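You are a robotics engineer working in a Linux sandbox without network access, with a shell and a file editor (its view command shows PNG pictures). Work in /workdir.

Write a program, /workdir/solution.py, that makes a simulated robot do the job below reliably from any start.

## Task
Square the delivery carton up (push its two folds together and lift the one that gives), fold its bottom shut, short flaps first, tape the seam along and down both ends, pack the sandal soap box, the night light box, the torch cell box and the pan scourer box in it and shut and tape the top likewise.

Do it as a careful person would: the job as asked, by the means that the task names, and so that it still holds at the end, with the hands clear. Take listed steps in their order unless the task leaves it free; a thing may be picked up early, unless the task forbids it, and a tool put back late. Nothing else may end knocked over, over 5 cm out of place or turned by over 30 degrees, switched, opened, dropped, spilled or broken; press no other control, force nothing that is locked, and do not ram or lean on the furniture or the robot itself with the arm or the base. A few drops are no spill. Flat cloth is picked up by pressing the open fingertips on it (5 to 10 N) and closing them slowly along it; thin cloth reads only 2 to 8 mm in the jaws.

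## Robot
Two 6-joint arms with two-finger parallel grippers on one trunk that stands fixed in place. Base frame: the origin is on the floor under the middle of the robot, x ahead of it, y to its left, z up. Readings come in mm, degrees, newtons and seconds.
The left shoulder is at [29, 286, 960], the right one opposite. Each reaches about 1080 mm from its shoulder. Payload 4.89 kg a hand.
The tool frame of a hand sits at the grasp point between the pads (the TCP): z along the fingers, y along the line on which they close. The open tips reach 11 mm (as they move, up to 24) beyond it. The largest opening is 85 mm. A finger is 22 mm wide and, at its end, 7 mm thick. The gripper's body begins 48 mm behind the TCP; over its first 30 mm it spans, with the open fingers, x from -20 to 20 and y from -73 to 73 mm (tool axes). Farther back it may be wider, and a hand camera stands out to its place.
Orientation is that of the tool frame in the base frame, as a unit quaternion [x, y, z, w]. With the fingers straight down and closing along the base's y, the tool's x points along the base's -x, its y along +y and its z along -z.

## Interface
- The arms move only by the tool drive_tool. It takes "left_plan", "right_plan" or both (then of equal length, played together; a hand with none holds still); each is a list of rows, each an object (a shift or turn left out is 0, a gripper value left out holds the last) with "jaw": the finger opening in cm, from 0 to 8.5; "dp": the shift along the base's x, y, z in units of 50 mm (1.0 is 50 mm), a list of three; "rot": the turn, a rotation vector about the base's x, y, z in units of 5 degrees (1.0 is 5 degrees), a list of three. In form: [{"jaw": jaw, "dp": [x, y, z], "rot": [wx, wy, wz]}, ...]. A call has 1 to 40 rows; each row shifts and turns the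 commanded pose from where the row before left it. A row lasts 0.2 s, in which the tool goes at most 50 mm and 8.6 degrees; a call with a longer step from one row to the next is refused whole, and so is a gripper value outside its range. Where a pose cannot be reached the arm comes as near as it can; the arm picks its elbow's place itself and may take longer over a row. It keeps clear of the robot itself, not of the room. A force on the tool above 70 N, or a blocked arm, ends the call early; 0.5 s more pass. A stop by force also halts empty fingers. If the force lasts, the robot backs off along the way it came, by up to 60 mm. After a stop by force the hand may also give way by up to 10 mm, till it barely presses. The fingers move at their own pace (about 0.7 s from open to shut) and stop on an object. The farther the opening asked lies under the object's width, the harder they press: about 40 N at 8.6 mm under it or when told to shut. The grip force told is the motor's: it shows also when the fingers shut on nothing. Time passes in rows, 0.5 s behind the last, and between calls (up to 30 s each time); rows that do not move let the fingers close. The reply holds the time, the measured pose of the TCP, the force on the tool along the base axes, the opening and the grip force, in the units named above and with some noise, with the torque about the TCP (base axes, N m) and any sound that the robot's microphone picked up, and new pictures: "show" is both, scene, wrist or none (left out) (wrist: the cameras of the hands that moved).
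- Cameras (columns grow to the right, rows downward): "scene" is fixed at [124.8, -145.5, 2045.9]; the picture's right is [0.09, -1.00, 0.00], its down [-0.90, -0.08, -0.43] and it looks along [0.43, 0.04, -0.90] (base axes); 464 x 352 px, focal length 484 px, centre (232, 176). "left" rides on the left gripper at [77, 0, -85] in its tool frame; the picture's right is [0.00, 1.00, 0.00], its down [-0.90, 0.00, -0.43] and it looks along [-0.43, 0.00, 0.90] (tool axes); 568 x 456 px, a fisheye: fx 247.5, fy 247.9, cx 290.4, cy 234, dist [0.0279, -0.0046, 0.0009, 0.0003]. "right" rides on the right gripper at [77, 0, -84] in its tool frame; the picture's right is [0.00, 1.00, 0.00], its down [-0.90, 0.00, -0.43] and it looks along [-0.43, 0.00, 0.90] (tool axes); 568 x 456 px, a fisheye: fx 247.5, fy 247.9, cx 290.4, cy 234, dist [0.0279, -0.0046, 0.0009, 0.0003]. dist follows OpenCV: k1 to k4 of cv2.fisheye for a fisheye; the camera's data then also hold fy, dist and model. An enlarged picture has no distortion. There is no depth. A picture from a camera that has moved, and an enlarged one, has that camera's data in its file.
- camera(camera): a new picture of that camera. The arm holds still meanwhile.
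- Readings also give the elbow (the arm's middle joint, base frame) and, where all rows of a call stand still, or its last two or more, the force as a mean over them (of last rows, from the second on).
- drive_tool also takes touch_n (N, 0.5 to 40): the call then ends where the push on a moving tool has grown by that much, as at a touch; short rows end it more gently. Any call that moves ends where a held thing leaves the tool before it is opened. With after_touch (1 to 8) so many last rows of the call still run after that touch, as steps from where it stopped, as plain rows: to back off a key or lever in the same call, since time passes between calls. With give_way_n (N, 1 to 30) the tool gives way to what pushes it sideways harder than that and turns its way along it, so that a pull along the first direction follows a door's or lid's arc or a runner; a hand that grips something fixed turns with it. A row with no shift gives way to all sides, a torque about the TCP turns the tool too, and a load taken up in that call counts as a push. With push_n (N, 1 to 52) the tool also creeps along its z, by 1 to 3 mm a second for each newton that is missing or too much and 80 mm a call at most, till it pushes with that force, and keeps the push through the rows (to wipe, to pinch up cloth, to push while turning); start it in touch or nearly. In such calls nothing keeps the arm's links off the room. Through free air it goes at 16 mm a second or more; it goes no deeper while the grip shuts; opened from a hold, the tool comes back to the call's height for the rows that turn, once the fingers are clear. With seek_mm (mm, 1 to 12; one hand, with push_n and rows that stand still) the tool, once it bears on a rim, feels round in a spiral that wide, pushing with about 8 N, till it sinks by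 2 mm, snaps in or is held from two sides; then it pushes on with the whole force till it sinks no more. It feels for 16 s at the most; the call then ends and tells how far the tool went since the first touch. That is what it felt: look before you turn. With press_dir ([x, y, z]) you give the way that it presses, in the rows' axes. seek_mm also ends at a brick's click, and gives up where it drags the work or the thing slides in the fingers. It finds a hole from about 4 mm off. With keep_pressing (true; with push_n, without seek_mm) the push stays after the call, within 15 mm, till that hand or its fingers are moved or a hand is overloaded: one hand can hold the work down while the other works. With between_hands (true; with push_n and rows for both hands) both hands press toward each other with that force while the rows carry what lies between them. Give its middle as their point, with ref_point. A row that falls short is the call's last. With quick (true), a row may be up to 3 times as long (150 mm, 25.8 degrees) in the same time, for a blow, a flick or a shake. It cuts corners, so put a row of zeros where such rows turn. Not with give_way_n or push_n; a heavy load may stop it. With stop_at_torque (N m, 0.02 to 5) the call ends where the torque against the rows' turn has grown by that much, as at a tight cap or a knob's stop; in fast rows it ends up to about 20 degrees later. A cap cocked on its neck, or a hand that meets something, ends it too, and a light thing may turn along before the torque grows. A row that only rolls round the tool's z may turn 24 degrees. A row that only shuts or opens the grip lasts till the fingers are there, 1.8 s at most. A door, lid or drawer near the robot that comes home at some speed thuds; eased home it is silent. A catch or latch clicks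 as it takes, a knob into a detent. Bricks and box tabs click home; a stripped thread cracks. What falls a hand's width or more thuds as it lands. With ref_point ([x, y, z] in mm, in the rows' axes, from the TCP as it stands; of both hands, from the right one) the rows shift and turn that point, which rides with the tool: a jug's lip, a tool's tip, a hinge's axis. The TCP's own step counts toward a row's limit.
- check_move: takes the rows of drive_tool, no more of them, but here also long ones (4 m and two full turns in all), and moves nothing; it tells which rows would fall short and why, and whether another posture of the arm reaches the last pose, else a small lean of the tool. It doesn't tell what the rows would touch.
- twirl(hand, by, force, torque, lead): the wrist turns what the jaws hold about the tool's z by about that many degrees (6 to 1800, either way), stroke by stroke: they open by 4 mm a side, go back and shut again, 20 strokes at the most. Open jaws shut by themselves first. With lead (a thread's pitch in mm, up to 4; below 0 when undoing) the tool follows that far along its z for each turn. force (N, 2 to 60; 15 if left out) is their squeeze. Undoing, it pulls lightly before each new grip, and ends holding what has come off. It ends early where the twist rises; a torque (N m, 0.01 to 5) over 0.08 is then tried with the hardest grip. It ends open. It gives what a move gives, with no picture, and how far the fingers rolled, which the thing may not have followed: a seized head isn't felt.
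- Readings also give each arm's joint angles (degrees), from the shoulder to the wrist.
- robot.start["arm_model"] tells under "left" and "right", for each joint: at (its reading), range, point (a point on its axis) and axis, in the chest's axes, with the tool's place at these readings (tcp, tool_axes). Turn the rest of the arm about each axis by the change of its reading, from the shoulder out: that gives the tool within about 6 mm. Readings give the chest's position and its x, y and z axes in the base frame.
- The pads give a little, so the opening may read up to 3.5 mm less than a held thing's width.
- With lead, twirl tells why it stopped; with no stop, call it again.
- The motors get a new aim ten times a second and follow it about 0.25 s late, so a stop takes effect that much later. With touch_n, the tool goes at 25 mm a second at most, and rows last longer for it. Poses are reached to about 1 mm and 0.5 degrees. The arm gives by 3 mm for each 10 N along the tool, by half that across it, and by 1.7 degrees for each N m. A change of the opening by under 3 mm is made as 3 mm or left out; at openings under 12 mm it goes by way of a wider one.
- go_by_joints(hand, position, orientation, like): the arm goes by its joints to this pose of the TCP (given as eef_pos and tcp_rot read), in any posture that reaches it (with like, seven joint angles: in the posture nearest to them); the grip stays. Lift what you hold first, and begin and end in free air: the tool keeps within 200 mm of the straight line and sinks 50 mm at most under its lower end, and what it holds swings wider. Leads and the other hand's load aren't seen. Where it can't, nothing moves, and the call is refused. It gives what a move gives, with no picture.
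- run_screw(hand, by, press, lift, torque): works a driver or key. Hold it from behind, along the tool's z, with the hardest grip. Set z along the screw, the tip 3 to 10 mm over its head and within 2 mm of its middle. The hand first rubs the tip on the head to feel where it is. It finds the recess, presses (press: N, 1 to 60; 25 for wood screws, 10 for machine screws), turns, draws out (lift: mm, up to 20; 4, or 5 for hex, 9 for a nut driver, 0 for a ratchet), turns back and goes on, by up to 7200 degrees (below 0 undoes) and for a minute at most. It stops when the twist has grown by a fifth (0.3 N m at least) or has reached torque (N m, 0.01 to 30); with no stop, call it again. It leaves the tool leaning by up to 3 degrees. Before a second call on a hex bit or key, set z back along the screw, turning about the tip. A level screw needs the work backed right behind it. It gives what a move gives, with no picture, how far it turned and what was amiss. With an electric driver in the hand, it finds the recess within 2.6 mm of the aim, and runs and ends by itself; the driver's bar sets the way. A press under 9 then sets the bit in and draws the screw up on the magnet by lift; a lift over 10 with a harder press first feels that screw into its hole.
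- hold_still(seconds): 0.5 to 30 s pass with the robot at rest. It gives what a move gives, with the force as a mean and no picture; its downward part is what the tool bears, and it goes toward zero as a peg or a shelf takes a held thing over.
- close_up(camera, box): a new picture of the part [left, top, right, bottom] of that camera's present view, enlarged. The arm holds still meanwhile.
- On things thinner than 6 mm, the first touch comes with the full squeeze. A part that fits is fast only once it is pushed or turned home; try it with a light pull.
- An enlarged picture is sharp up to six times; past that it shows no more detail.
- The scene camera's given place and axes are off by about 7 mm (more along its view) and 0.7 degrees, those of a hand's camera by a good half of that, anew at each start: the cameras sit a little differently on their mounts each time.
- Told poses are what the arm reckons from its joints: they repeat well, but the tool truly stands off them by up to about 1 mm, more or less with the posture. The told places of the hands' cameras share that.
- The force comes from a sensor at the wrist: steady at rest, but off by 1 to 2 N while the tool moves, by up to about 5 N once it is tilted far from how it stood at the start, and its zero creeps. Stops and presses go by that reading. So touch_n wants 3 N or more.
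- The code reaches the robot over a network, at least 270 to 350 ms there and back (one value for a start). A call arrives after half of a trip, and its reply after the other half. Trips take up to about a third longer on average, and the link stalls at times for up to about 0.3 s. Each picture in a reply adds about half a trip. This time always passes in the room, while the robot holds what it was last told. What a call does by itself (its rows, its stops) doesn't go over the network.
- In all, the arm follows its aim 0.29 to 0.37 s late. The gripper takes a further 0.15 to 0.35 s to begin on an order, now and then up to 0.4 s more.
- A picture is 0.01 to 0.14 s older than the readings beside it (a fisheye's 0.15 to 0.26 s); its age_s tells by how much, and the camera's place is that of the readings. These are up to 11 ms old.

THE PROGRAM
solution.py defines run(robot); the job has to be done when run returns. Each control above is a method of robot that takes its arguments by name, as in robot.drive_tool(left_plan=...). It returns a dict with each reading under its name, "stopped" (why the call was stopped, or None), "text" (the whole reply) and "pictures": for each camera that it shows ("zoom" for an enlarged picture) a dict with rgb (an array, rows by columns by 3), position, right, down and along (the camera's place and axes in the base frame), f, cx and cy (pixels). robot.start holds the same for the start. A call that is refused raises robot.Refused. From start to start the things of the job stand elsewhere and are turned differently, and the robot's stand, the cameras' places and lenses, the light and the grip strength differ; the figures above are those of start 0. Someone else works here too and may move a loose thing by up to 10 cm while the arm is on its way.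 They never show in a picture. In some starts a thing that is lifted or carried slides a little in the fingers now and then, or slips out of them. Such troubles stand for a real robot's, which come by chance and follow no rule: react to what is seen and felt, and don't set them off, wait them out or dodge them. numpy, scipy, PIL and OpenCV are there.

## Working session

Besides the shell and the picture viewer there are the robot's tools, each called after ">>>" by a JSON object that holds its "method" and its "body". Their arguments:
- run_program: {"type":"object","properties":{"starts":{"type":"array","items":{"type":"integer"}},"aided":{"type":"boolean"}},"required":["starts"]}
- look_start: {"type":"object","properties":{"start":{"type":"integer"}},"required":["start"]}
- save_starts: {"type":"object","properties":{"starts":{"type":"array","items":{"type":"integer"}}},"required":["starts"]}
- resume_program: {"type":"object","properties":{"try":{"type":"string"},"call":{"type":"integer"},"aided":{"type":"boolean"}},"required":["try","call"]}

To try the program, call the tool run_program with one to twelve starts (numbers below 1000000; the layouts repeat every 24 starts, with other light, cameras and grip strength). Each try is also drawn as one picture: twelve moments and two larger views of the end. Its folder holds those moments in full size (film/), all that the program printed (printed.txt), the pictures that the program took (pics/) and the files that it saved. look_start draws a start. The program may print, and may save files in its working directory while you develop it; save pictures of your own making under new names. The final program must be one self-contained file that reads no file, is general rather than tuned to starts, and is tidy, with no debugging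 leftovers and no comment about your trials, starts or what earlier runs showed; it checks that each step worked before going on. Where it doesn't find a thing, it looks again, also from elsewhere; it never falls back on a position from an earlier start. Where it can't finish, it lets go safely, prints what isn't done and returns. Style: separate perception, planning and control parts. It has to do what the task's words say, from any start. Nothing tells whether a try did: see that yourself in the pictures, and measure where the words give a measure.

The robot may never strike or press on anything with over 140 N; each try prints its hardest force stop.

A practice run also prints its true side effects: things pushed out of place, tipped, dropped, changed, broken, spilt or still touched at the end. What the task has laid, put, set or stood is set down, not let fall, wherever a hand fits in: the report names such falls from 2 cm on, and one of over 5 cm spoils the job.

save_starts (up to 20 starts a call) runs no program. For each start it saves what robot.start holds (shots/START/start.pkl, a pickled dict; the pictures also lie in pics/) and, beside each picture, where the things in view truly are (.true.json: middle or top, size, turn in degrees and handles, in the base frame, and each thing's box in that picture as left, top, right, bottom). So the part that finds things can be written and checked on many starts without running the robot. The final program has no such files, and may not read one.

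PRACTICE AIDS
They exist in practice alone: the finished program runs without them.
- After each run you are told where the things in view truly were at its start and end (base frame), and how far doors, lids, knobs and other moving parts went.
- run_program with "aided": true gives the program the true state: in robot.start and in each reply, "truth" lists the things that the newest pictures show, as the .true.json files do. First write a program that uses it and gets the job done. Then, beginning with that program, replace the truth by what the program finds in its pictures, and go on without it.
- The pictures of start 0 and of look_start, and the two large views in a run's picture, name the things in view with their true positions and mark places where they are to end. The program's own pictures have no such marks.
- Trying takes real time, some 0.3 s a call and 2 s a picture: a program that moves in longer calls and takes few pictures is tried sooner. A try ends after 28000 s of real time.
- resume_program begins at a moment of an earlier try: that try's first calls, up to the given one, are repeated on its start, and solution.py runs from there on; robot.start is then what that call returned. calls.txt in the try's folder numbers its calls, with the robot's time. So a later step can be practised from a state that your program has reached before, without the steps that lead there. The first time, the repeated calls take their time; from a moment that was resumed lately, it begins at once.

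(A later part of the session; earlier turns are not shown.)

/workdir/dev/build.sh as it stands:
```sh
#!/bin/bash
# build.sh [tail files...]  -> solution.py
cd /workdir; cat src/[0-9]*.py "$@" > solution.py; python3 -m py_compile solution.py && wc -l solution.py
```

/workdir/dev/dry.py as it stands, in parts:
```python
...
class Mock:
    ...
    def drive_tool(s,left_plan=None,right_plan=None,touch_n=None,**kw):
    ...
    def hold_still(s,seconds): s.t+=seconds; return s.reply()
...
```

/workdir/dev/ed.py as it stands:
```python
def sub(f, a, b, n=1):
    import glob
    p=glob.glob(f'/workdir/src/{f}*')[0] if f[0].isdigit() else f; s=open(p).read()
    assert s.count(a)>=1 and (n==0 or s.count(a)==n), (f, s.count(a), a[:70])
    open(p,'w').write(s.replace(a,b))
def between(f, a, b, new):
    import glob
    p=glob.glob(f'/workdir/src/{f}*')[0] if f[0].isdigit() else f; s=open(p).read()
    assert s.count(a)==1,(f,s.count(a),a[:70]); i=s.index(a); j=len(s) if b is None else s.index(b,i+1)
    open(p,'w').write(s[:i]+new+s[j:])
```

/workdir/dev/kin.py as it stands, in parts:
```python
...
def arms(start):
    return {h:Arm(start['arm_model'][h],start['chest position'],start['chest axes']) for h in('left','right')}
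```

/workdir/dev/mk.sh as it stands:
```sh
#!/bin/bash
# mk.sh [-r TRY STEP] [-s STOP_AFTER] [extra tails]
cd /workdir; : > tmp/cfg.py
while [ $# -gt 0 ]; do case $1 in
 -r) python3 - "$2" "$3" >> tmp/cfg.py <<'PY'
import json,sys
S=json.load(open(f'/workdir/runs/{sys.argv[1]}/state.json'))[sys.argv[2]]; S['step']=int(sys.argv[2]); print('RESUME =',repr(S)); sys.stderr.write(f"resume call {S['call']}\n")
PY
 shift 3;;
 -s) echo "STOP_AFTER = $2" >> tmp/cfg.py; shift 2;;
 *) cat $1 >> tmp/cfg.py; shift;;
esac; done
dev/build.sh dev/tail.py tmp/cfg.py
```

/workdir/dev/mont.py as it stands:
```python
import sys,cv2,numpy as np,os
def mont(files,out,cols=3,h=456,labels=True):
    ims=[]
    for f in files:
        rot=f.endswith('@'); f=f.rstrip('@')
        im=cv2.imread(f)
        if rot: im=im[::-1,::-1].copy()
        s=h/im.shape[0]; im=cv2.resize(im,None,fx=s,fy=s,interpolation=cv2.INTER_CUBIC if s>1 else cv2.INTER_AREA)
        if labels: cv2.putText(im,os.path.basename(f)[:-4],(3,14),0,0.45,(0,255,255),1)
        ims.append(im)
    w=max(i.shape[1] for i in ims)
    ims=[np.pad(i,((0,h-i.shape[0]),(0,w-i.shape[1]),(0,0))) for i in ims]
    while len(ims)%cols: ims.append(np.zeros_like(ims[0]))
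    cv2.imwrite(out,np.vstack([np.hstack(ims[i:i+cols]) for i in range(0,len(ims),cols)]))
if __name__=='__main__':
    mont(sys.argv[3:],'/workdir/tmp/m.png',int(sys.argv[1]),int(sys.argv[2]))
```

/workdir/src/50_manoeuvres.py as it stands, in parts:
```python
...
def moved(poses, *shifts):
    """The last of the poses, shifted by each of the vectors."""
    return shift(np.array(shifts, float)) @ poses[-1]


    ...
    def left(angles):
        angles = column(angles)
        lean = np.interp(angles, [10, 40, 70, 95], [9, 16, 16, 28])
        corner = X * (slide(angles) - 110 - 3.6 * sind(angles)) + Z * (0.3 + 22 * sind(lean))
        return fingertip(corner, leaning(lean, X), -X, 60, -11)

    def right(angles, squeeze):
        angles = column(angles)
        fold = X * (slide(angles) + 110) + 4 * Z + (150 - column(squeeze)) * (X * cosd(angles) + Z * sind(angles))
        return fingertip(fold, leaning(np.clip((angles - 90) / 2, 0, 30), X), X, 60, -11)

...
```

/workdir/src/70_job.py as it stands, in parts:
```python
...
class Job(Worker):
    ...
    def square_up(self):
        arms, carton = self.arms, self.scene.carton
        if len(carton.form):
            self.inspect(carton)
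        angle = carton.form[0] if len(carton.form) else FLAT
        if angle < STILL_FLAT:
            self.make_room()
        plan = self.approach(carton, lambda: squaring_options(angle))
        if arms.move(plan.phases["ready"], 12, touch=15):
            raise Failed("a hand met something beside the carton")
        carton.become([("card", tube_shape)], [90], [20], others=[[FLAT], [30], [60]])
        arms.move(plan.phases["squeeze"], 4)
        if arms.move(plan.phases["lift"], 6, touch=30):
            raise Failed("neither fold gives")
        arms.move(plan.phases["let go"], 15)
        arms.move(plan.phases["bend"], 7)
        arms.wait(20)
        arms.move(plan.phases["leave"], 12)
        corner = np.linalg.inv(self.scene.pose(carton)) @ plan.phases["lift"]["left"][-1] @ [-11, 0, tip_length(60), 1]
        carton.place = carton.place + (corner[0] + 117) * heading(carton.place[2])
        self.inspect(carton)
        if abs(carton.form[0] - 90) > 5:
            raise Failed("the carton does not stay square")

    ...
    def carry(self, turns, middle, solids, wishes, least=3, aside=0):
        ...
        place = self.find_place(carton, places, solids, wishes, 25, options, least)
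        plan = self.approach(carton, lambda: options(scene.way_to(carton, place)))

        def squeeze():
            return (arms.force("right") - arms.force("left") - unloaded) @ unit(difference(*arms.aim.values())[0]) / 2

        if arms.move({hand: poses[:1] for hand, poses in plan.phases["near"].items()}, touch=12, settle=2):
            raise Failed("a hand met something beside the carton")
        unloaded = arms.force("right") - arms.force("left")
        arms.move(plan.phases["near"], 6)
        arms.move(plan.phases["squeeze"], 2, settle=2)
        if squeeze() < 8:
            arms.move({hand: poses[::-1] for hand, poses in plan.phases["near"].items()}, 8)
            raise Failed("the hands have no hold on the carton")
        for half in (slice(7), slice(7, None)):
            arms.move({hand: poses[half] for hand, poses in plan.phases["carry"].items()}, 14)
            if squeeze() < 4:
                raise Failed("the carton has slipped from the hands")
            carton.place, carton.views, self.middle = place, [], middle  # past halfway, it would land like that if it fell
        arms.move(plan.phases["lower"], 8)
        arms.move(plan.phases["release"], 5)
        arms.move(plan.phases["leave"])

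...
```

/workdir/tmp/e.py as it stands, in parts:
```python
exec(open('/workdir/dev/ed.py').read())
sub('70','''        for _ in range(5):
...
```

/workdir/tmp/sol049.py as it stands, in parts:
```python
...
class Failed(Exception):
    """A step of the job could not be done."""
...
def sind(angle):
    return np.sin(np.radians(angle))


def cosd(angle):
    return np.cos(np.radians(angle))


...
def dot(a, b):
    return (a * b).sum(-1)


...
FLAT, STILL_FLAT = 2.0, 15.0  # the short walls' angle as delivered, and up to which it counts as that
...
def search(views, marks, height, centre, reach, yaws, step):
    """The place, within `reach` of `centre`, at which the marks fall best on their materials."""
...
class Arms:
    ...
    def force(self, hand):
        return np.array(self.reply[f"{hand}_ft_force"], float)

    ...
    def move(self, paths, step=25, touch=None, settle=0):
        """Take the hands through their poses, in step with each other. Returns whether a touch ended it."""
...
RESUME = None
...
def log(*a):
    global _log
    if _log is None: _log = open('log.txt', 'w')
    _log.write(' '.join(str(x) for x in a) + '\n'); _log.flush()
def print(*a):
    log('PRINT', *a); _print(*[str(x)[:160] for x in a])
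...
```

```bash
cd /workdir && sed -n 1,100p src/50_manoeuvres.py
```

```text
# ======================================================================================
# Planning: the manoeuvres, each in the frame of the thing that it handles
# ======================================================================================
# `phases` maps a name to each hand's poses; the first phase hovers clear of the thing.
# `swept` holds points that the thing passes; `borne` its poses and half its size in the phase "carry".
# `slack` lets the two hands' balls overlap, `snug` those of the fingers and the thing's neighbours.
# `cost` is how much more room than the others' an option must leave to be chosen.
Manoeuvre = namedtuple("Manoeuvre", "phases jaws loads swept borne slack snug cost", defaults=({}, None, None, 0, 0, 0))
ROOT = 50  # things count as reaching on under the table, where what is slid into them cuts deep
SIDES = {"left": -1, "right": 1}  # the end of the carton, along its x, at which each hand works


def fingertip(point, z, x, jaw, edge=0.0):
    """Tool poses that put the fingertips' middle, moved by `edge` along the tool's x, at points."""
    return pose_of(point, x, z).reshape(-1, 4, 4) @ shift([-edge, 0, -tip_length(jaw)])


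def leaning(lean, toward):
    """The tool's z when it points down and, by `lean`, toward a level direction."""
    return toward * sind(lean) - Z * cosd(lean)


def column(values):
    return np.array(values, float).reshape(-1, 1)


def both(make, *args):
    return {hand: make(side, *args) for hand, side in SIDES.items()}


def moved(poses, *shifts):
    """The last of the poses, shifted by each of the vectors."""
    return shift(np.array(shifts, float)) @ poses[-1]


FEELING_SPOTS = np.array([(x, y, 0) for x in (-170, 0, 150, 320) for y in (-185, -80, 0, 80, 185) if abs(x - 75) > 100 or abs(y) > 125])


def feeling_options(spots):
    """A fingertip comes down on the table at one of these spots beside the flat carton."""
    return [Manoeuvre({"hover": {hand: fingertip(spot + 110 * Z, -Z, x, 60)}, "ready": {hand: fingertip(spot + 25 * Z, -Z, x, 60)}},
                      {hand: 60}) for spot in spots for hand, side in SIDES.items() for x in (side * X, -Y)]


def dragging_steps(target):
    """Each hand's options to press on the flat carton and slide it to `target`."""
    middle = shift(FLAT_MIDDLE * X)
    frames = np.array([blend(middle, target @ middle, t) for t in np.linspace(0, 1, 9)])
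    swept = apply(frames, grid(np.linspace(-185, 185, 9), np.linspace(-126, 126, 7), [-ROOT])).reshape(-1, 3)

    def option(hand, y, lean, wrist_side, camera):
        def at(*heights):
            point = SIDES[hand] * 125 * X + y * Y + Z * (column(heights) + 11 * sind(lean))
            return fingertip(point, leaning(lean, -wrist_side), camera * wrist_side, 60)
        phases = {"hover": frames[0] @ at(120), "press": frames[0] @ at(22, 9), "drag": frames @ at(9), "leave": frames[-1] @ at(120)}
        return Manoeuvre({name: {hand: poses} for name, poses in phases.items()}, {hand: 60}, swept=swept)

    return [[option(hand, *stance) for stance in itertools.product((0, -60, 60), (0, 20), (side * X, -Y), (1, -1))]
            for hand, side in SIDES.items()]


def squaring(shove, angle):
    """The left fingers stop one fold; the right ones push the other, lift it and carry it far past upright.

    Only the fingertips' edges touch, at the hinges: pushed on their outer corners, the folds do not give.
    The carton, open by `angle` so far, may be shoved along meanwhile to give the left hand room to lean.
    """
    first = FLAT if angle < STILL_FLAT else min(angle - 8, 80)

    def slide(angles):
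        return np.interp(angles, [max(first, 20), max(first + 15, 60)], [0, shove])

    def left(angles):
        angles = column(angles)
        lean = np.interp(angles, [10, 40, 70, 95], [9, 16, 16, 28])
        corner = X * (slide(angles) - 110 - 3.6 * sind(angles)) + Z * (0.3 + 22 * sind(lean))
        return fingertip(corner, leaning(lean, X), -X, 60, -11)

    def right(angles, squeeze):
        angles = column(angles)
        fold = X * (slide(angles) + 110) + 4 * Z + (150 - column(squeeze)) * (X * cosd(angles) + Z * sind(angles))
        return fingertip(fold, leaning(np.clip((angles - 90) / 2, 0, 30), X), X, 60, -11)

    stop, push = left(first), right(first, 0)
    apart, above = (6, 130) if first == FLAT else (30, 200)
    phases = {"hover": dict(left=moved(stop, [-apart, 0, above]), right=moved(push, [2 * apart, 0, above - push[0, 2, 3] + 20])),
              "ready": dict(left=moved(stop, [-apart, 0, 25], [-apart, 0, 0]), right=moved(push, [apart + 2, 0, 25], [apart + 2, 0, 0]))}
    if first == FLAT:
        angles = [FLAT, FLAT, 7, 10, 10, 20]
        phases["squeeze"] = dict(left=left(angles), right=right(angles, [0, 4, 5, 8, 19, 10]))
    else:
        phases["squeeze"] = dict(left=stop, right=right(first, 4))
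    up = np.linspace(max(first, 20), 95, 16)
    phases["lift"] = dict(left=left(up), right=right(up, np.interp(up, [20, 30, 45, 60], [10, 8, 6, 5])))
    phases["let go"] = dict(left=moved(left(95), [-15, 0, 10], [-60, 0, 170]))
    phases["bend"] = dict(right=right(np.linspace(99, 135.5, 10), 4))
    phases["leave"] = dict(right=np.vstack([right([128, 120, 112, 104, 95, 85], [3, 2, 1, 1, 1, 0]), moved(right(85, 0), [15, 0, 30], [30, 0, 70])]))
    across = np.linspace(-126, 126, 7)
    flat, leant = grid(np.linspace(-110, 262 + shove / 2, 9), across, [-ROOT]), grid([-1], across, [1])
    swept = np.vstack([flat] + [X * (shove - 114) + leant * [t, 1, t] for t in (20, 50, 80, 108)])
```

```bash
cd /workdir && for r in runs/052_start7[3-9] runs/052_start8*; do echo $r; awk '/^== 2/,/^== 3/' $r/log.txt | grep "square_up:197[2-6]\|locate carton" | tail -7 | cut -c1-170 | grep -v "1974\|1976"; done
```

```text
runs/052_start73
    locate carton [ 514.  -160.9  -90.1] share 0.98 moved 0.7 spread [0.4 0.4 0.1] 
  22 t67 square_up:1972 r40 L[515.4 -27.8 761.3] F[-0.5  3.5  0.5] w60/1 R[ 513.7 -294.7  911. ] F[-0.4 -2.9  5.9] w60/1 
  23 t69 square_up:1972 r6 L[515.3 -27.5 761.4] F[-0.4  3.6  1.2] w60/0 R[ 514.  -268.   912.1] F[-1.  -1.5  6.3] w61/2 
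  25 t78 square_up:1975 r20 R[ 514.  -169.4  872.4] F[ 0.2 -5.4  9.8] w61/2 
    locate carton [ 512.8 -163.4  -90.    91.4] share 0.94 moved 1.7 spread [0.3 0.3 0.2 0.2] 
runs/052_start74
    locate carton [484.   42.7 -80.3] share 0.93 moved 0.7 spread [0.4 0.4 0.1] 
  22 t73 square_up:1972 r38 L[469.  133.8 761.9] F[-0.2  4.7  0.3] w60/0 R[ 509.3 -102.3  912. ] F[-1.1 -1.6  8.9] w61/2 
  24 t82 square_up:1975 r20 R[492.8  -6.2 872.2] F[ 0.7 -5.8 11.9] w61/1 
    locate carton [491.   -2.1 -80.4  90.6] share 0.87 moved 2.2 spread [0.3 0.5 0.2 0.2] 
runs/052_start75
  40 t125 square_up:1972 r40 L[449.3  19.1 762.1] F[-0.1  3.1  2. ] w60/0 R[ 404.5 -244.9  910.3] F[-1.2 -3.2  9. ] w61/2 
  41 t127 square_up:1972 r6 L[449.   20.1 762.2] F[0.1 3.  1.4] w60/0 R[ 409.  -218.4  911.6] F[-2.  -0.7 10.1] w62/4 
  43 t135 square_up:1975 r20 R[ 423.7 -127.3  872.9] F[ 1.1 -1.  -1.2] w60/0 stopped in row 19 (right hand): the held thing left the tool; the comm
  44 t138 square_up:1975 r2 R[ 426.4 -120.7  871.9] F[ 0.5 -5.8 11.9] w61/4 
    locate carton [ 432.6 -115.7  -99.4   88.3] share 0.83 moved 6.2 spread [0.4 0.4 0.2 0.2] 
runs/052_start76
    locate carton [ 719.3 -149.4  -56.9] share 0.90 moved 0.9 spread [0.4 0.4 0.2] 
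  22 t72 square_up:1972 r38 L[669.8 -71.4 761.9] F[-0.9  2.4 -2.7] w60/0 R[ 800.7 -273.9  911.5] F[ 0.2 -1.5  7.6] w61/2 
  24 t80 square_up:1975 r20 R[ 746.6 -191.2  871.8] F[ 2.  -3.2  7.6] w60/1 
    locate carton [ 743.5 -186.   -57.    92.4] share 0.86 moved 0.7 spread [0.4 0.4 0.2 0.2] 
runs/052_start77
    locate carton [ 630.2 -136.9  -41.2] share 0.98 moved 2.1 spread [0.4 0.4 0.1] 
  33 t95 square_up:1972 r40 L[531.2 -48.8 762. ] F[-2.4  0.9  2. ] w60/1 R[ 731.7 -223.7  910.8] F[ 0.8 -3.6  8.6] w61/3 
  34 t97 square_up:1972 r6 L[531.  -48.7 762. ] F[-3.   1.1  0.8] w60/1 R[ 711.5 -205.6  911.7] F[ 0.3 -1.8  9.6] w61/2 
  36 t106 square_up:1975 r20 R[ 638.4 -141.3  872.4] F[ 1.5 -3.8 11.2] w60/2 
    locate carton [ 635.8 -136.6  -41.    88.7] share 0.91 moved 4.1 spread [0.4 0.4 0.2 0.2] 
runs/052_start78
    locate carton [ 544.  -167.7  -79. ] share 0.98 moved 0.6 spread [0.5 0.4 0.2] 
  22 t68 square_up:1972 r40 L[ 534.6 -116.1  762.7] F[-0.9  2.  -1.2] w60/1 R[ 580.2 -352.9  912.4] F[ 0.8 -1.3  8.8] w61/1 
  24 t77 square_up:1975 r20 R[ 561.7 -256.9  872.5] F[ 1.  -5.5 12.4] w61/3 
    locate carton [ 560.1 -250.4  -78.7   87.6] share 0.85 moved 1.3 spread [0.4 0.6 0.2 0.3] 
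runs/052_start79
    locate carton [ 472.  -168.7  -69.5] share 0.90 moved 1.5 spread [0.4 0.4 0.1] 
  22 t71 square_up:1972 r40 L[424.9 -43.8 762.2] F[-2.7  3.8  0.2] w60/2 R[ 519.3 -294.5  911.1] F[ 0.  -2.8  8.8] w61/2 
  23 t74 square_up:1972 r6 L[424.5 -43.  762.1] F[-2.8  4.   0.7] w60/1 R[ 509.8 -269.7  912.6] F[-0.9 -1.1 10.2] w61/2 
  25 t82 square_up:1975 r20 R[ 476.  -178.1  872.9] F[ 0.2 -5.1 16.8] w61/3 
    locate carton [ 473.3 -173.1  -69.4   90.2] share 0.84 moved 1.4 spread [0.3 0.5 0.2 0.2] 
runs/052_start80
    locate carton [ 612.9 -119.7  -72.6] share 0.91 moved 0.9 spread [0.4 0.4 0.1] 
  22 t72 square_up:1972 r40 L[572.4   6.7 761.5] F[ 1.1  3.7 -0.2] w60/0 R[ 653.3 -247.8  910.5] F[-0.6 -2.1  7. ] w61/1 
  23 t74 square_up:1972 r6 L[572.6   7.6 762. ] F[0.4 3.3 0.9] w61/1 R[ 645.4 -222.4  911.8] F[-0.8 -0.8  8.3] w61/1 
  25 t83 square_up:1975 r20 R[ 615.9 -129.2  872.3] F[ 0.4 -4.3 12.4] w61/2 
    locate carton [ 614.8 -124.8  -72.5   90.1] share 0.89 moved 2.1 spread [0.4 0.5 0.2 0.2] 
runs/052_start81
    locate carton [ 765.6 -181.5  -53.3] share 0.92 moved 1.0 spread [0.4 0.4 0.2] 
  22 t70 square_up:1972 r40 L[688.7 -75.9 763.3] F[-2.3  1.1  0.4] w60/1 R[ 845.2 -289.3  911.2] F[ 1.8 -1.6  3.7] w60/1 
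  23 t72 square_up:1972 r6 L[688.1 -75.1 763.3] F[-1.9  0.7  1.6] w60/0 R[ 829.5 -268.2  912.2] F[ 0.3 -1.4  4.5] w60/1 
  25 t81 square_up:1975 r20 R[ 770.4 -189.3  872.5] F[ 1.6 -2.   5.2] w60/1 
    locate carton [ 766.9 -184.2  -53.1   93.1] share 0.88 moved 1.0 spread [0.4 0.4 0.2 0.2] 
runs/052_start82
    locate carton [ 384.7 -192.1  -90.1] share 0.99 moved 3.5 spread [0.4 0.4 0.1] 
    locate carton [ 385.1 -192.3  -90.2] share 0.96 moved 0.6 spread [0.4 0.4 0.2] 
  40 t119 square_up:1972 r40 L[ 385.9 -138.5  761.8] F[-0.8  3.4  1.3] w60/1 R[ 384.7 -380.5  912.2] F[ 0.3 -1.8 10.3] w61/2 
  42 t127 square_up:1975 r20 R[ 385.1 -282.4  872.4] F[-1.5 -5.7 16.7] w61/4 
    locate carton [ 383.7 -278.2  -89.7   89.1] share 0.85 moved 3.5 spread [0.3 0.4 0.1 0.2] 
runs/052_start83
    locate carton [ 822.5 -111.7  -70.9] share 1.00 moved 1.4 spread [0.4 0.4 0.1] 
  34 t98 square_up:1972 r40 L[778.7  14.2 761.8] F[0.2 1.4 1. ] w60/0 R[ 865.8 -237.5  910.9] F[ 0.2 -2.8  6.1] w60/1 
  35 t100 square_up:1972 r6 L[778.3  14.8 761.8] F[0.  2.9 2.1] w60/1 R[ 857.2 -212.   911.7] F[ 0.1 -1.1  6.6] w61/2 
  37 t109 square_up:1975 r20 R[ 825.3 -119.6  872.4] F[ 2.1 -3.   6.4] w60/1 
    locate carton [ 823.6 -115.6  -70.9   91.5] share 0.86 moved 1.3 spread [0.3 0.5 0.2 0.2] 
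```

```bash
cd /workdir && awk '/^--- 24 /,/^--- [0-9]*[^4] /' runs/052_start72/texts.txt | head -24 | cut -c1-260; grep -l . runs/0[345]*/log.txt | while read f; do n=$(grep -c "does not stay square" $f); m=$(awk '/^== 2/,/^== 3/' $f | grep -c "held thing left"); [ "$n$m" != "00" ] && echo $f $n $m; done; ls runs/052_start72/film | head -20
```

```text
--- 24 ['stopped', 'text', 'time_s', 'chest position', 'chest axes', 'stopped in row 3 (left hand)', 'pictures']
time_s: 73.4
left_eef_pos: [597.3, -126.4, 775.2]
left_tcp_rot: [0.334, 0.911, -0.083, 0.226]
left_ft_force: [-0.3, 0.2, 1.0]
left_moment: [0.04, -0.02, 0.01]
left_width: 60.0
left_finger_force: 0.0
left_joint angles: [34.6, 46.7, 0.0, 95.1, 169.5, 87.3, -5.1]
left_elbow: [311.2, 239.0, 1251.0]
right_eef_pos: [792.8, -290.9, 912.5]
right_tcp_rot: [0.939, -0.344, 0.019, 0.008]
right_ft_force: [0.9, -0.4, 2.3]
right_moment: [0.04, 0.01, -0.03]
right_width: 60.4
right_finger_force: 0.3
right_joint angles: [0.1, 38.0, 0.0, 73.5, 113.2, 91.5, -139.6]
right_elbow: [320.9, -413.0, 1294.9]
left joints allow a turn about the tool's z of: [170.0, -180.0]
chest position: [-0.2, -0.1, 960.0]
chest axes: [[1.0, 0.0, 0.0001], [0.0, 1.0, 0.0], [-0.0001, 0.0, 1.0]]
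stopped in row 3 (left hand): the held thing left the tool; the commanded pose is now the measured one
--- 101 ['stopped', 'text', 'time_s', 'chest position', 'chest axes', 'stopped in row 4 (left hand)', 'pictures']
runs/038_start27/log.txt 0 1
runs/042_start31/log.txt 0 1
runs/042_start34/log.txt 0 1
runs/042_start38/log.txt 0 1
runs/042_start39/log.txt 0 1
runs/042_start41/log.txt 0 2
runs/046_start26/log.txt 0 1
runs/046_start27/log.txt 0 2
runs/046_start44/log.txt 0 1
runs/047_start51/log.txt 0 3
runs/047_start61/log.txt 0 1
runs/047_start65/log.txt 0 1
runs/047_start68/log.txt 0 1
runs/048_start26/log.txt 0 1
runs/048_start27/log.txt 0 1
runs/048_start51/log.txt 0 1
runs/048_start59/log.txt 0 1
runs/049_start27/log.txt 0 1
runs/052_start72/log.txt 3 1
runs/052_start75/log.txt 0 3
runs/052_start79/log.txt 0 1
runs/052_start82/log.txt 0 2
00_0s.png
01_48s.png
02_77s.png
03_141s.png
04_218s.png
05_335s.png
06_424s.png
07_591s.png
08_820s.png
09_1069s.png
10_1187s.png
11_1388s.png
```

```bash
cd /workdir && python3 dev/mont.py 3 420 runs/052_start72/film/02_77s.png runs/052_start72/film/03_141s.png runs/052_start72/film/05_335s.png; grep -h -A22 "^--- " runs/052_start82/texts.txt runs/052_start75/texts.txt runs/052_start79/texts.txt | grep "^---\|right_ft_force\|stopped in" | cut -c1-110 | head -24
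```

```text
--- 14 ['stopped', 'text', 'time_s', 'chest position', 'chest axes', 'stopped in row 13 (left hand)', 'picture
right_ft_force: [1.1, -0.3, 0.7]
stopped in row 13 (left hand): the force on the tool changed by as much as was asked; the commanded pose now l
--- 30 ['stopped', 'text', 'time_s', 'chest position', 'chest axes', 'stopped in row 3 (right hand)', 'picture
right_ft_force: [0.2, -0.9, 0.5]
stopped in row 3 (right hand): the held thing left the tool; the commanded pose is now the measured one
--- 44 ['stopped', 'text', 'time_s', 'chest position', 'chest axes', 'stopped in row 4 (right hand)', 'picture
right_ft_force: [-0.7, -0.5, 1.6]
stopped in row 4 (right hand): the held thing left the tool; the commanded pose is now the measured one
--- 58 ['stopped', 'text', 'time_s', 'chest position', 'chest axes', 'stopped in row 4 (left hand)', 'pictures
right_ft_force: [-1.3, 0.5, -0.8]
stopped in row 4 (left hand): the held thing left the tool; the commanded pose is now the measured one
--- 73 ['stopped', 'text', 'time_s', 'chest position', 'chest axes', 'stopped in row 4 (left hand)', 'pictures
right_ft_force: [-2.9, -0.1, -0.2]
stopped in row 4 (left hand): the held thing left the tool; the commanded pose is now the measured one
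--- 121 ['stopped', 'text', 'time_s', 'chest position', 'chest axes', 'heard', 'pictures']
right_ft_force: [3.4, -5.5, -4.3]
--- 123 ['stopped', 'text', 'time_s', 'chest position', 'chest axes', 'heard', 'pictures']
right_ft_force: [3.6, -6.1, -5.4]
--- 125 ['stopped', 'text', 'time_s', 'chest position', 'chest axes', 'heard', 'pictures']
right_ft_force: [1.8, -3.0, 13.0]
--- 128 ['stopped', 'text', 'time_s', 'chest position', 'chest axes', 'heard', 'pictures']
right_ft_force: [1.9, -3.1, 10.7]
--- 130 ['stopped', 'text', 'time_s', 'chest position', 'chest axes', 'stopped in row 4 (left hand)', 'picture
```

View /workdir/tmp/m.png

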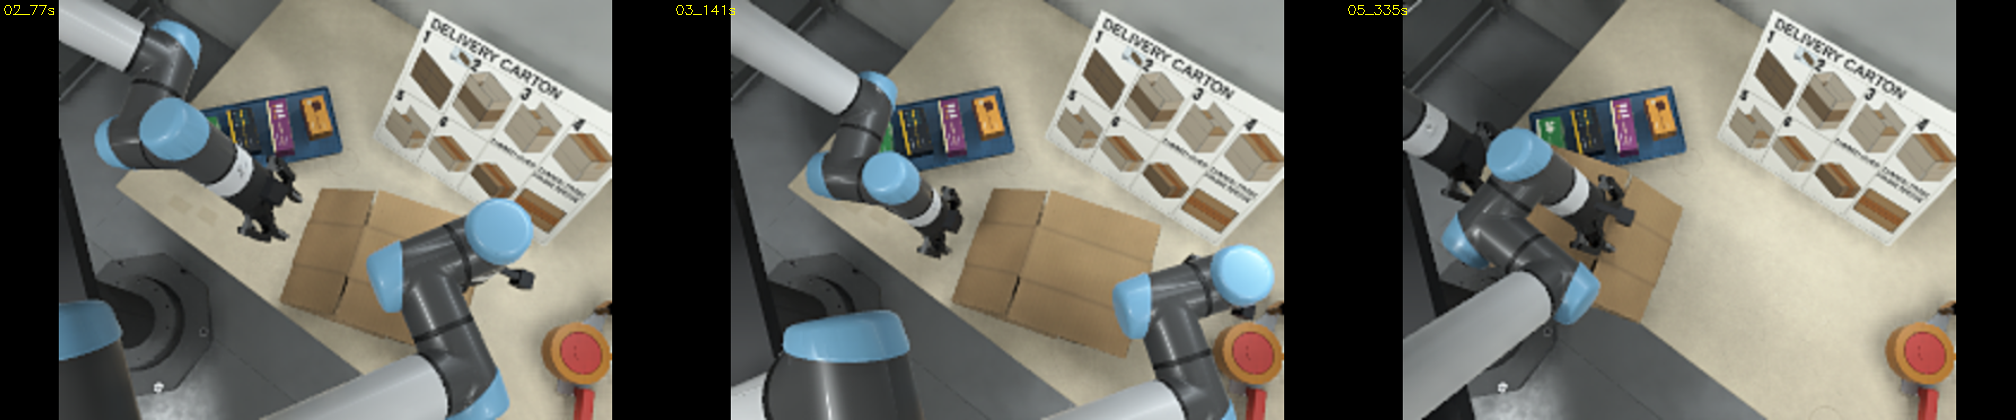

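```bash
cd /workdir; cat > dev/sqstat.py <<'EOF'
import re,glob,sys,numpy as np
out=[]
for f in sorted(glob.glob('/workdir/runs/0[3-9]*/log.txt')):
    t=open(f).read()
    m=re.search(r'== \d square the carton up.*?(?===)',t,re.S)
    if not m: continue
    L=[l for l in m.group(0).split('\n') if 'square_up' in l and 'L[' in l and 'R[' in l and ' r0 ' not in l]
    a=re.findall(r'locate carton \[([^\]]*)\]',m.group(0))
    if not L or not a or len(a[-1].split())<4: continue
    F=[np.array(x.split(),float) for x in re.findall(r'F\[([^\]]*)\]',L[-1])]
    F0=[np.array(x.split(),float) for x in re.findall(r'F\[([^\]]*)\]',L[0])]
    d=F[1]-F0[1]
    out.append((round(d[2],1),round(float(np.hypot(*d[:2])),1),float(a[-1].split()[3]),f.split('/')[-2]))
out.sort()
print(len(out)); print(out[:10]); print(out[-5:]); an=np.array([o[2] for o in out]); print(np.sort(an)[:8],np.sort(an)[-8:])
EOF
python3 dev/sqstat.py
cat > solution.py <<'EOF'
def run(robot):
    r = robot.hold_still(seconds=0.5)
    print(r['right_ft_force'], r['right_eef_pos'])
EOF
```

```text
82
[(np.float64(4.3), 1.5, 93.1, '052_start81'), (np.float64(5.3), 1.5, 92.9, '047_start64'), (np.float64(5.4), 1.8, 93.3, '048_start29'), (np.float64(5.4), 2.1, 93.1, '046_start32'), (np.float64(5.7), 1.2, 93.4, '042_start29'), (np.float64(5.9), 2.5, 91.7, '046_start24'), (np.float64(6.0), 2.2, 89.1, '046_start46'), (np.float64(6.0), 2.4, 88.7, '049_start46'), (np.float64(6.1), 2.6, 88.4, '039_start33'), (np.float64(6.2), 1.2, 91.5, '052_start83')]
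[(np.float64(10.7), 1.3, 90.9, '042_start41'), (np.float64(10.7), 1.4, 89.1, '042_start34'), (np.float64(10.9), 2.0, 90.2, '047_start68'), (np.float64(11.0), 1.9, 90.2, '048_start26'), (np.float64(11.8), 1.1, 89.4, '048_start27')]
[39.8 87.6 87.6 87.9 88.  88.  88.  88.1] [92.4 92.5 92.6 92.9 93.1 93.1 93.3 93.4]
```

>>> {"method": "resume_program", "body": {"try": "052_start72", "call": 25}}

```text
start 72: the program ran to its end; ended at 78 s after 1 calls; force stops 0; side effects: none; picture: runs/053_start72/film.png
truly, at the start (base frame, mm): delivery carton middle [710.0, -222.0, 742.0], turned -40.0 degrees; sandal soap box middle [697.0, 136.0, 760.0], turned 84.0 degrees; delivery carton inside top [681.0, -256.0, 818.0], turned -40.0 degrees; night light box middle [619.0, 140.0, 762.0], turned 79.0 degrees; torch cell box middle [543.0, 160.0, 758.0], turned 83.0 degrees; pan scourer box middle [465.0, 165.0, 763.0], turned 78.0 degrees; picking tray middle [581.0, 150.0, 747.0], turned 81.0 degrees; delivery carton left bottom flap middle [628.0, -264.0, 748.0], turned to 0.0 degrees (shut 90.0, open 0.0); delivery carton front bottom flap middle [653.0, -289.0, 742.0], turned to 0.0 degrees (shut 90.0, open 0.0); delivery carton left wall middle [683.0, -199.0, 748.0], turned to 2.0 degrees (shut 90.0, open 0.0); delivery carton back bottom flap middle [767.0, -386.0, 751.0], turned to 0.0 degrees (shut 90.0, open 0.0); delivery carton left top flap middle [738.0, -134.0, 748.0], turned to 0.0 degrees (shut 90.0, open 0.0); delivery carton back wall middle [824.0, -319.0, 751.0], turned to 178.0 degrees (shut 90.0, open 0.0); delivery carton front top flap middle [768.0, -154.0, 742.0], turned to 0.0 degrees (shut 90.0, open 0.0);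 carton leaflet middle [993.0, -66.0, 873.0], turned -56.0 degrees; delivery carton back top flap middle [882.0, -251.0, 751.0], turned to 0.0 degrees (shut 90.0, open 0.0)
truly, at the end (base frame, mm): delivery carton middle [657.0, -178.0, 742.0], turned -40.0 degrees; sandal soap box middle [697.0, 136.0, 760.0], turned 84.0 degrees; delivery carton inside top [628.0, -212.0, 818.0], turned -40.0 degrees; night light box middle [619.0, 140.0, 762.0], turned 79.0 degrees; torch cell box middle [543.0, 160.0, 758.0], turned 83.0 degrees; pan scourer box middle [465.0, 165.0, 763.0], turned 78.0 degrees; delivery carton back wall middle [745.0, -253.0, 841.0], turned to 140.7 degrees (shut 90.0, open 0.0); delivery carton right wall middle [786.0, -287.0, 790.0], turned to 39.3 degrees (shut 90.0, open 0.0); delivery carton back top flap middle [803.0, -185.0, 841.0], turned to 0.0 degrees (shut 90.0, open 0.0); delivery carton back bottom flap middle [688.0, -320.0, 841.0], turned to 0.0 degrees (shut 90.0, open 0.0); delivery carton right top flap middle [841.0, -222.0, 790.0], turned to -0.0 degrees (shut 90.0, open 0.0); delivery carton right bottom flap middle [731.0, -352.0, 790.0], turned to -0.0 degrees (shut 90.0, open 0.0); delivery carton left wall middle [616.0, -143.0, 793.0], turned to 39.3 degrees (shut 90.0, open 0.0); delivery carton left top flap middle [671.0, -78.0, 793.0], turned to -0.0 degrees (shut 90.0, open 0.0); delivery carton left bottom flap middle [561.0, -208.0, 793.0], turned to -0.0 degrees (shut 90.0, open 0.0); delivery carton front top flap middle [714.0, -110.0, 742.0], turned to 0.0 degrees (shut 90.0, open 0.0)
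truly, parts that move: delivery carton left bottom flap turns from 90 (shut) to 0 (open) degrees: 0 at the start, 0 to 0 on the way, -0 at the end; delivery carton front bottom flap turns from 90 (shut) to 0 (open) degrees: 0 at the start, 0 to 0.2 on the way, 0.1 at the end; delivery carton left wall turns from 90 (shut) to 0 (open) degrees: 2 at the start, 2 to 96 on the way, 39.3 at the end; delivery carton back bottom flap turns from 90 (shut) to 0 (open) degrees: 0 at the start, 0 to 0 on the way, 0 at the end; delivery carton left top flap turns from 90 (shut) to 0 (open) degrees: 0 at the start, 0 to 0 on the way, -0 at the end; delivery carton back wall turns from 90 (shut) to 0 (open) degrees: 178 at the start, 84 to 178 on the way, 140.7 at the end; delivery carton front top flap turns from 90 (shut) to 0 (open) degrees: 0 at the start, 0 to 0 on the way, 0 at the end; delivery carton back top flap turns from 90 (shut) to 0 (open) degrees: 0 at the start, 0 to 0 on the way, 0 at the end
[0.1, 0.3, 0.1] [792.8, -291.3, 912.0]
```

```bash
cd /workdir && cat > solution.py <<'EOF'
import numpy as np
DEEPER = 0
def run(robot):
    X = np.array([0.766, -0.643, 0]); Z = np.array([0, 0, 1.])
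    def show(r): print(np.round([np.dot(r['left_ft_force'], X), r['left_ft_force'][2], np.dot(r['right_ft_force'], X), r['right_ft_force'][2]], 1), r['right_moment'], (r['stopped'] or '')[:20])
    show(robot.hold_still(seconds=0.5))
    if DEEPER: show(robot.drive_tool(right_plan=[dict(dp=list(-DEEPER * Z / 50)), dict(dp=[0,0,0]), dict(dp=[0,0,0])]))
    for d in (0.5, 0.5, 1, 2, 4, 8, 16):
        show(robot.drive_tool(left_plan=[dict(dp=list((-d * X + d * 0.66 * Z) / 50)), dict(dp=[0,0,0]), dict(dp=[0,0,0])]))
EOF
```

```text
(no output)
```

>>> {"method": "resume_program", "body": {"try": "052_start72", "call": 23}}

```text
start 72: the program ran to its end; ended at 84 s after 8 calls; force stops 0; side effects: delivery box right is still touched; delivery box back is still touched; picture: runs/054_start72/film.png
truly, at the start (base frame, mm): delivery carton middle [710.0, -222.0, 742.0], turned -40.0 degrees; sandal soap box middle [697.0, 136.0, 760.0], turned 84.0 degrees; delivery carton inside top [681.0, -256.0, 818.0], turned -40.0 degrees; night light box middle [619.0, 140.0, 762.0], turned 79.0 degrees; torch cell box middle [543.0, 160.0, 758.0], turned 83.0 degrees; pan scourer box middle [465.0, 165.0, 763.0], turned 78.0 degrees; picking tray middle [581.0, 150.0, 747.0], turned 81.0 degrees; delivery carton left bottom flap middle [628.0, -264.0, 748.0], turned to 0.0 degrees (shut 90.0, open 0.0); delivery carton front bottom flap middle [653.0, -289.0, 742.0], turned to 0.0 degrees (shut 90.0, open 0.0); delivery carton left wall middle [683.0, -199.0, 748.0], turned to 2.0 degrees (shut 90.0, open 0.0); delivery carton back bottom flap middle [767.0, -386.0, 751.0], turned to 0.0 degrees (shut 90.0, open 0.0); delivery carton left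 top flap middle [738.0, -134.0, 748.0], turned to 0.0 degrees (shut 90.0, open 0.0); delivery carton back wall middle [824.0, -319.0, 751.0], turned to 178.0 degrees (shut 90.0, open 0.0); delivery carton front top flap middle [768.0, -154.0, 742.0], turned to 0.0 degrees (shut 90.0, open 0.0); carton leaflet middle [993.0, -66.0, 873.0], turned -56.0 degrees; delivery carton back top flap middle [882.0, -251.0, 751.0], turned to 0.0 degrees (shut 90.0, open 0.0)
truly, at the end (base frame, mm): delivery carton middle [703.0, -217.0, 742.0], turned -40.0 degrees; sandal soap box middle [697.0, 136.0, 760.0], turned 84.0 degrees; delivery carton inside top [674.0, -251.0, 818.0], turned -40.0 degrees; night light box middle [619.0, 140.0, 762.0], turned 79.0 degrees; torch cell box middle [543.0, 160.0, 758.0], turned 83.0 degrees; pan scourer box middle [465.0, 165.0, 763.0], turned 78.0 degrees; delivery carton left wall middle [616.0, -143.0, 819.0], turned to 91.2 degrees (shut 90.0, open 0.0); delivery carton right wall middle [787.0, -288.0, 819.0], turned to 91.2 degrees (shut 90.0, open 0.0); delivery carton left top flap middle [671.0, -78.0, 819.0], turned to -0.0 degrees (shut 90.0, open 0.0); delivery carton left bottom flap middle [561.0, -208.0, 819.0], turned to -0.0 degrees (shut 90.0, open 0.0); delivery carton back wall middle [700.0, -214.0, 895.0], turned to 88.8 degrees (shut 90.0, open 0.0); delivery carton right top flap middle [842.0, -223.0, 819.0], turned to -0.0 degrees (shut 90.0, open 0.0); delivery carton right bottom flap middle [732.0, -353.0, 819.0], turned to -0.0 degrees (shut 90.0, open 0.0); delivery carton back top flap middle [758.0, -147.0, 895.0], turned to 0.0 degrees (shut 90.0, open 0.0); delivery carton back bottom flap middle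 [643.0, -282.0, 895.0], turned to 0.0 degrees (shut 90.0, open 0.0); delivery carton front top flap middle [760.0, -149.0, 742.0], turned to 0.0 degrees (shut 90.0, open 0.0)
truly, parts that move: delivery carton left bottom flap turns from 90 (shut) to 0 (open) degrees: 0 at the start, 0 to 0 on the way, -0 at the end; delivery carton front bottom flap turns from 90 (shut) to 0 (open) degrees: 0 at the start, 0 to 0.2 on the way, 0.2 at the end; delivery carton left wall turns from 90 (shut) to 0 (open) degrees: 2 at the start, 2 to 96.2 on the way, 91.2 at the end; delivery carton back bottom flap turns from 90 (shut) to 0 (open) degrees: 0 at the start, 0 to 0 on the way, 0 at the end; delivery carton left top flap turns from 90 (shut) to 0 (open) degrees: 0 at the start, 0 to 0 on the way, -0 at the end; delivery carton back wall turns from 90 (shut) to 0 (open) degrees: 178 at the start, 83.8 to 178 on the way, 88.8 at the end; delivery carton front top flap turns from 90 (shut) to 0 (open) degrees: 0 at the start, 0 to 0 on the way, 0 at the end; delivery carton back top flap turns from 90 (shut) to 0 (open) degrees: 0 at the start, 0 to 0 on the way, 0 at the end
[-3.6  1.6  1.1  9.4] [-0.01, 0.14, -0.04] 
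[-3.4  1.4  1.2  9.4] [0.04, 0.15, -0.01] 
[-2.2 -0.1  1.2  1.7] [0.0, 0.0, 0.02] stopped in row 3 (le
[-1.6  0.3  1.1  1.6] [0.02, 0.06, 0.0] 
[-0.6  0.4  1.   1.6] [-0.02, 0.03, -0.02] 
[-0.7  0.7  0.8  1.8] [0.0, 0.02, 0.0] 
[-0.2  0.8  1.1  1.9] [0.03, 0.01, -0.01] 
[-0.3  0.6  0.6  1.8] [0.02, -0.02, 0.0]
```

```bash
cd /workdir && sed -i 's/^DEEPER = 0/DEEPER = 3/' solution.py && cat >> solution.py <<'EOF'
    for a0, a1 in ((95, 100), (100, 106), (106, 112)):
        p = lambda a: 142 * (X * np.cos(np.radians(a)) + Z * np.sin(np.radians(a)))
        show(robot.drive_tool(right_plan=[dict(dp=list((p(a1) - p(a0)) / 100))] * 2 + [dict(dp=[0,0,0]), dict(dp=[0,0,0])]))
EOF
```

```text
(no output)
```

>>> {"method": "resume_program", "body": {"try": "052_start72", "call": 23}}

```text
start 72: the program ran to its end; ended at 91 s after 12 calls; force stops 0; side effects: delivery box right is still touched; delivery box back is still touched; delivery box left is still touched; picture: runs/055_start72/film.png
truly, at the start (base frame, mm): delivery carton middle [710.0, -222.0, 742.0], turned -40.0 degrees; sandal soap box middle [697.0, 136.0, 760.0], turned 84.0 degrees; delivery carton inside top [681.0, -256.0, 818.0], turned -40.0 degrees; night light box middle [619.0, 140.0, 762.0], turned 79.0 degrees; torch cell box middle [543.0, 160.0, 758.0], turned 83.0 degrees; pan scourer box middle [465.0, 165.0, 763.0], turned 78.0 degrees; picking tray middle [581.0, 150.0, 747.0], turned 81.0 degrees; delivery carton left bottom flap middle [628.0, -264.0, 748.0], turned to 0.0 degrees (shut 90.0, open 0.0); delivery carton front bottom flap middle [653.0, -289.0, 742.0], turned to 0.0 degrees (shut 90.0, open 0.0); delivery carton left wall middle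 [683.0, -199.0, 748.0], turned to 2.0 degrees (shut 90.0, open 0.0); delivery carton back bottom flap middle [767.0, -386.0, 751.0], turned to 0.0 degrees (shut 90.0, open 0.0); delivery carton left top flap middle [738.0, -134.0, 748.0], turned to 0.0 degrees (shut 90.0, open 0.0); delivery carton back wall middle [824.0, -319.0, 751.0], turned to 178.0 degrees (shut 90.0, open 0.0); delivery carton front top flap middle [768.0, -154.0, 742.0], turned to 0.0 degrees (shut 90.0, open 0.0); carton leaflet middle [993.0, -66.0, 873.0], turned -56.0 degrees; delivery carton back top flap middle [882.0, -251.0, 751.0], turned to 0.0 degrees (shut 90.0, open 0.0)
truly, at the end (base frame, mm): delivery carton middle [708.0, -221.0, 742.0], turned -40.0 degrees; sandal soap box middle [697.0, 136.0, 760.0], turned 84.0 degrees; night light box middle [619.0, 140.0, 762.0], turned 79.0 degrees; torch cell box middle [543.0, 160.0, 758.0], turned 83.0 degrees; delivery carton left wall middle [605.0, -134.0, 815.0], turned to 108.4 degrees (shut 90.0, open 0.0); delivery carton right wall middle [775.0, -278.0, 815.0], turned to 108.4 degrees (shut 90.0, open 0.0); delivery carton left top flap middle [660.0, -69.0, 815.0], turned to -0.0 degrees (shut 90.0, open 0.0); delivery carton left bottom flap middle [550.0, -198.0, 815.0], turned to -0.0 degrees (shut 90.0, open 0.0); delivery carton back wall middle [672.0, -191.0, 888.0], turned to 71.6 degrees (shut 90.0, open 0.0); delivery carton right top flap middle [830.0, -213.0, 815.0], turned to -0.0 degrees (shut 90.0, open 0.0); delivery carton right bottom flap middle [720.0, -343.0, 815.0], turned to -0.0 degrees (shut 90.0, open 0.0); delivery carton back top flap middle [729.0, -123.0, 888.0], turned to 0.0 degrees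 (shut 90.0, open 0.0); delivery carton back bottom flap middle [615.0, -258.0, 888.0], turned to 0.0 degrees (shut 90.0, open 0.0); delivery carton front top flap middle [765.0, -153.0, 742.0], turned to 0.0 degrees (shut 90.0, open 0.0); delivery carton front bottom flap middle [650.0, -289.0, 742.0], turned to 0.2 degrees (shut 90.0, open 0.0); picking tray middle [581.0, 150.0, 747.0], turned 81.0 degrees
truly, parts that move: delivery carton left bottom flap turns from 90 (shut) to 0 (open) degrees: 0 at the start, 0 to 0 on the way, -0 at the end; delivery carton front bottom flap turns from 90 (shut) to 0 (open) degrees: 0 at the start, 0 to 0.2 on the way, 0.2 at the end; delivery carton left wall turns from 90 (shut) to 0 (open) degrees: 2 at the start, 2 to 108.4 on the way, 108.4 at the end; delivery carton back bottom flap turns from 90 (shut) to 0 (open) degrees: 0 at the start, 0 to 0 on the way, 0 at the end; delivery carton left top flap turns from 90 (shut) to 0 (open) degrees: 0 at the start, 0 to 0 on the way, -0 at the end; delivery carton back wall turns from 90 (shut) to 0 (open) degrees: 178 at the start, 71.6 to 178 on the way, 71.6 at the end; delivery carton front top flap turns from 90 (shut) to 0 (open) degrees: 0 at the start, 0 to 0 on the way, 0 at the end; delivery carton back top flap turns from 90 (shut) to 0 (open) degrees: 0 at the start, 0 to 0 on the way, 0 at the end
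[-3.6  1.6  1.1  9.4] [-0.01, 0.14, -0.04] 
[-3.7  1.3  0.6 15.2] [0.01, 0.22, -0.02] 
[-3.2  1.5  0.8 15.6] [0.03, 0.23, -0.03] 
[-1.9  0.   1.1  2.8] [0.04, 0.02, 0.01] stopped in row 3 (le
[-1.9  0.   0.9  2.8] [0.05, 0.0, -0.01] 
[-0.1  1.6  0.9  2.6] [0.01, 0.01, -0.02] 
[0.4 0.6 1.  2.7] [0.06, -0.01, 0.01] 
[-0.1  0.2  1.   3. ] [0.06, 0.0, -0.02] 
[-0.4  0.4  0.6  3.3] [0.02, 0.0, -0.02] 
[-0.1  0.5  1.1  2.7] [0.04, 0.01, -0.04] 
[-0.2  0.4 -0.1  5.8] [0.05, -0.01, 0.0] 
[-9.3 -0.9  8.5  8. ] [-0.02, -0.05, 0.02]
```

```bash
cd /workdir; python3 - <<'EOF'
exec(open('/workdir/dev/ed.py').read())
sub('50','first = FLAT if angle < STILL_FLAT else min(angle - 8, 80)','first = FLAT if angle < STILL_FLAT else min(angle + 0.5, 90)')
sub('50','''    apart, above = (6, 130) if first == FLAT else (30, 200)
''','''    apart, above = (6, 130) if first == FLAT else (20, 200)
    outward = (apart + 2) * (X * cosd(first) + Z * sind(first))
''')
sub('50','right=moved(push, [apart + 2, 0, 25], [apart + 2, 0, 0]))}','right=moved(push, outward + 25 * Z, outward))}')
sub('50','''dict(left=stop, right=right(first, 4))''','''dict(left=left([first] * 2), right=right([first] * 2, [-8, 6]))''')
sub('50','''    up = np.linspace(max(first, 20), 95, 16)
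''','''    up, over = np.linspace(max(first, 20), 95, 16), np.linspace(99, 135.5, 10)
''')
sub('50','np.interp(up, [20, 30, 45, 60], [10, 8, 6, 5])','np.interp(up, [20, 30, 45, 60, 80, 92], [10, 8, 6, 5, 5, 8.5])')
sub('50','right(np.linspace(99, 135.5, 10), 4)','right(over, np.interp(over, [105, 125, 135], [8.5, 5, 4]))')
sub('70','''        arms.move(plan.phases["squeeze"], 4)
        if arms.move(plan.phases["lift"], 6, touch=30):
            raise Failed("neither fold gives")
''','''        unloaded = arms.force("right")
        arms.move(plan.phases["squeeze"], 4)
        if arms.move(plan.phases["lift"], 6, touch=30):
            raise Failed("neither fold gives")
        if (arms.force("right") - unloaded)[2] < 1.5:
            arms.move({hand: poses[::-1] for hand, poses in plan.phases["lift"].items()}, 10)
            raise Failed("the fingers do not hold the lifted fold down")
''')
sub('70','if abs(carton.form[0] - 90) > 5:','if not 85 < carton.form[0] < 99:')
EOF
cat > tmp/sq_tail.py <<'EOF'
RESUME['kind'] = 'tube'; RESUME['call'] = 35; RESUME['things'][0] = [[655, -176.4, -40.2], [40.0], [20.0]]
EOF
dev/mk.sh -r 052_start72 2 -s 2 tmp/sq_tail.py
```

```text
2555 solution.pyresume call 16
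```

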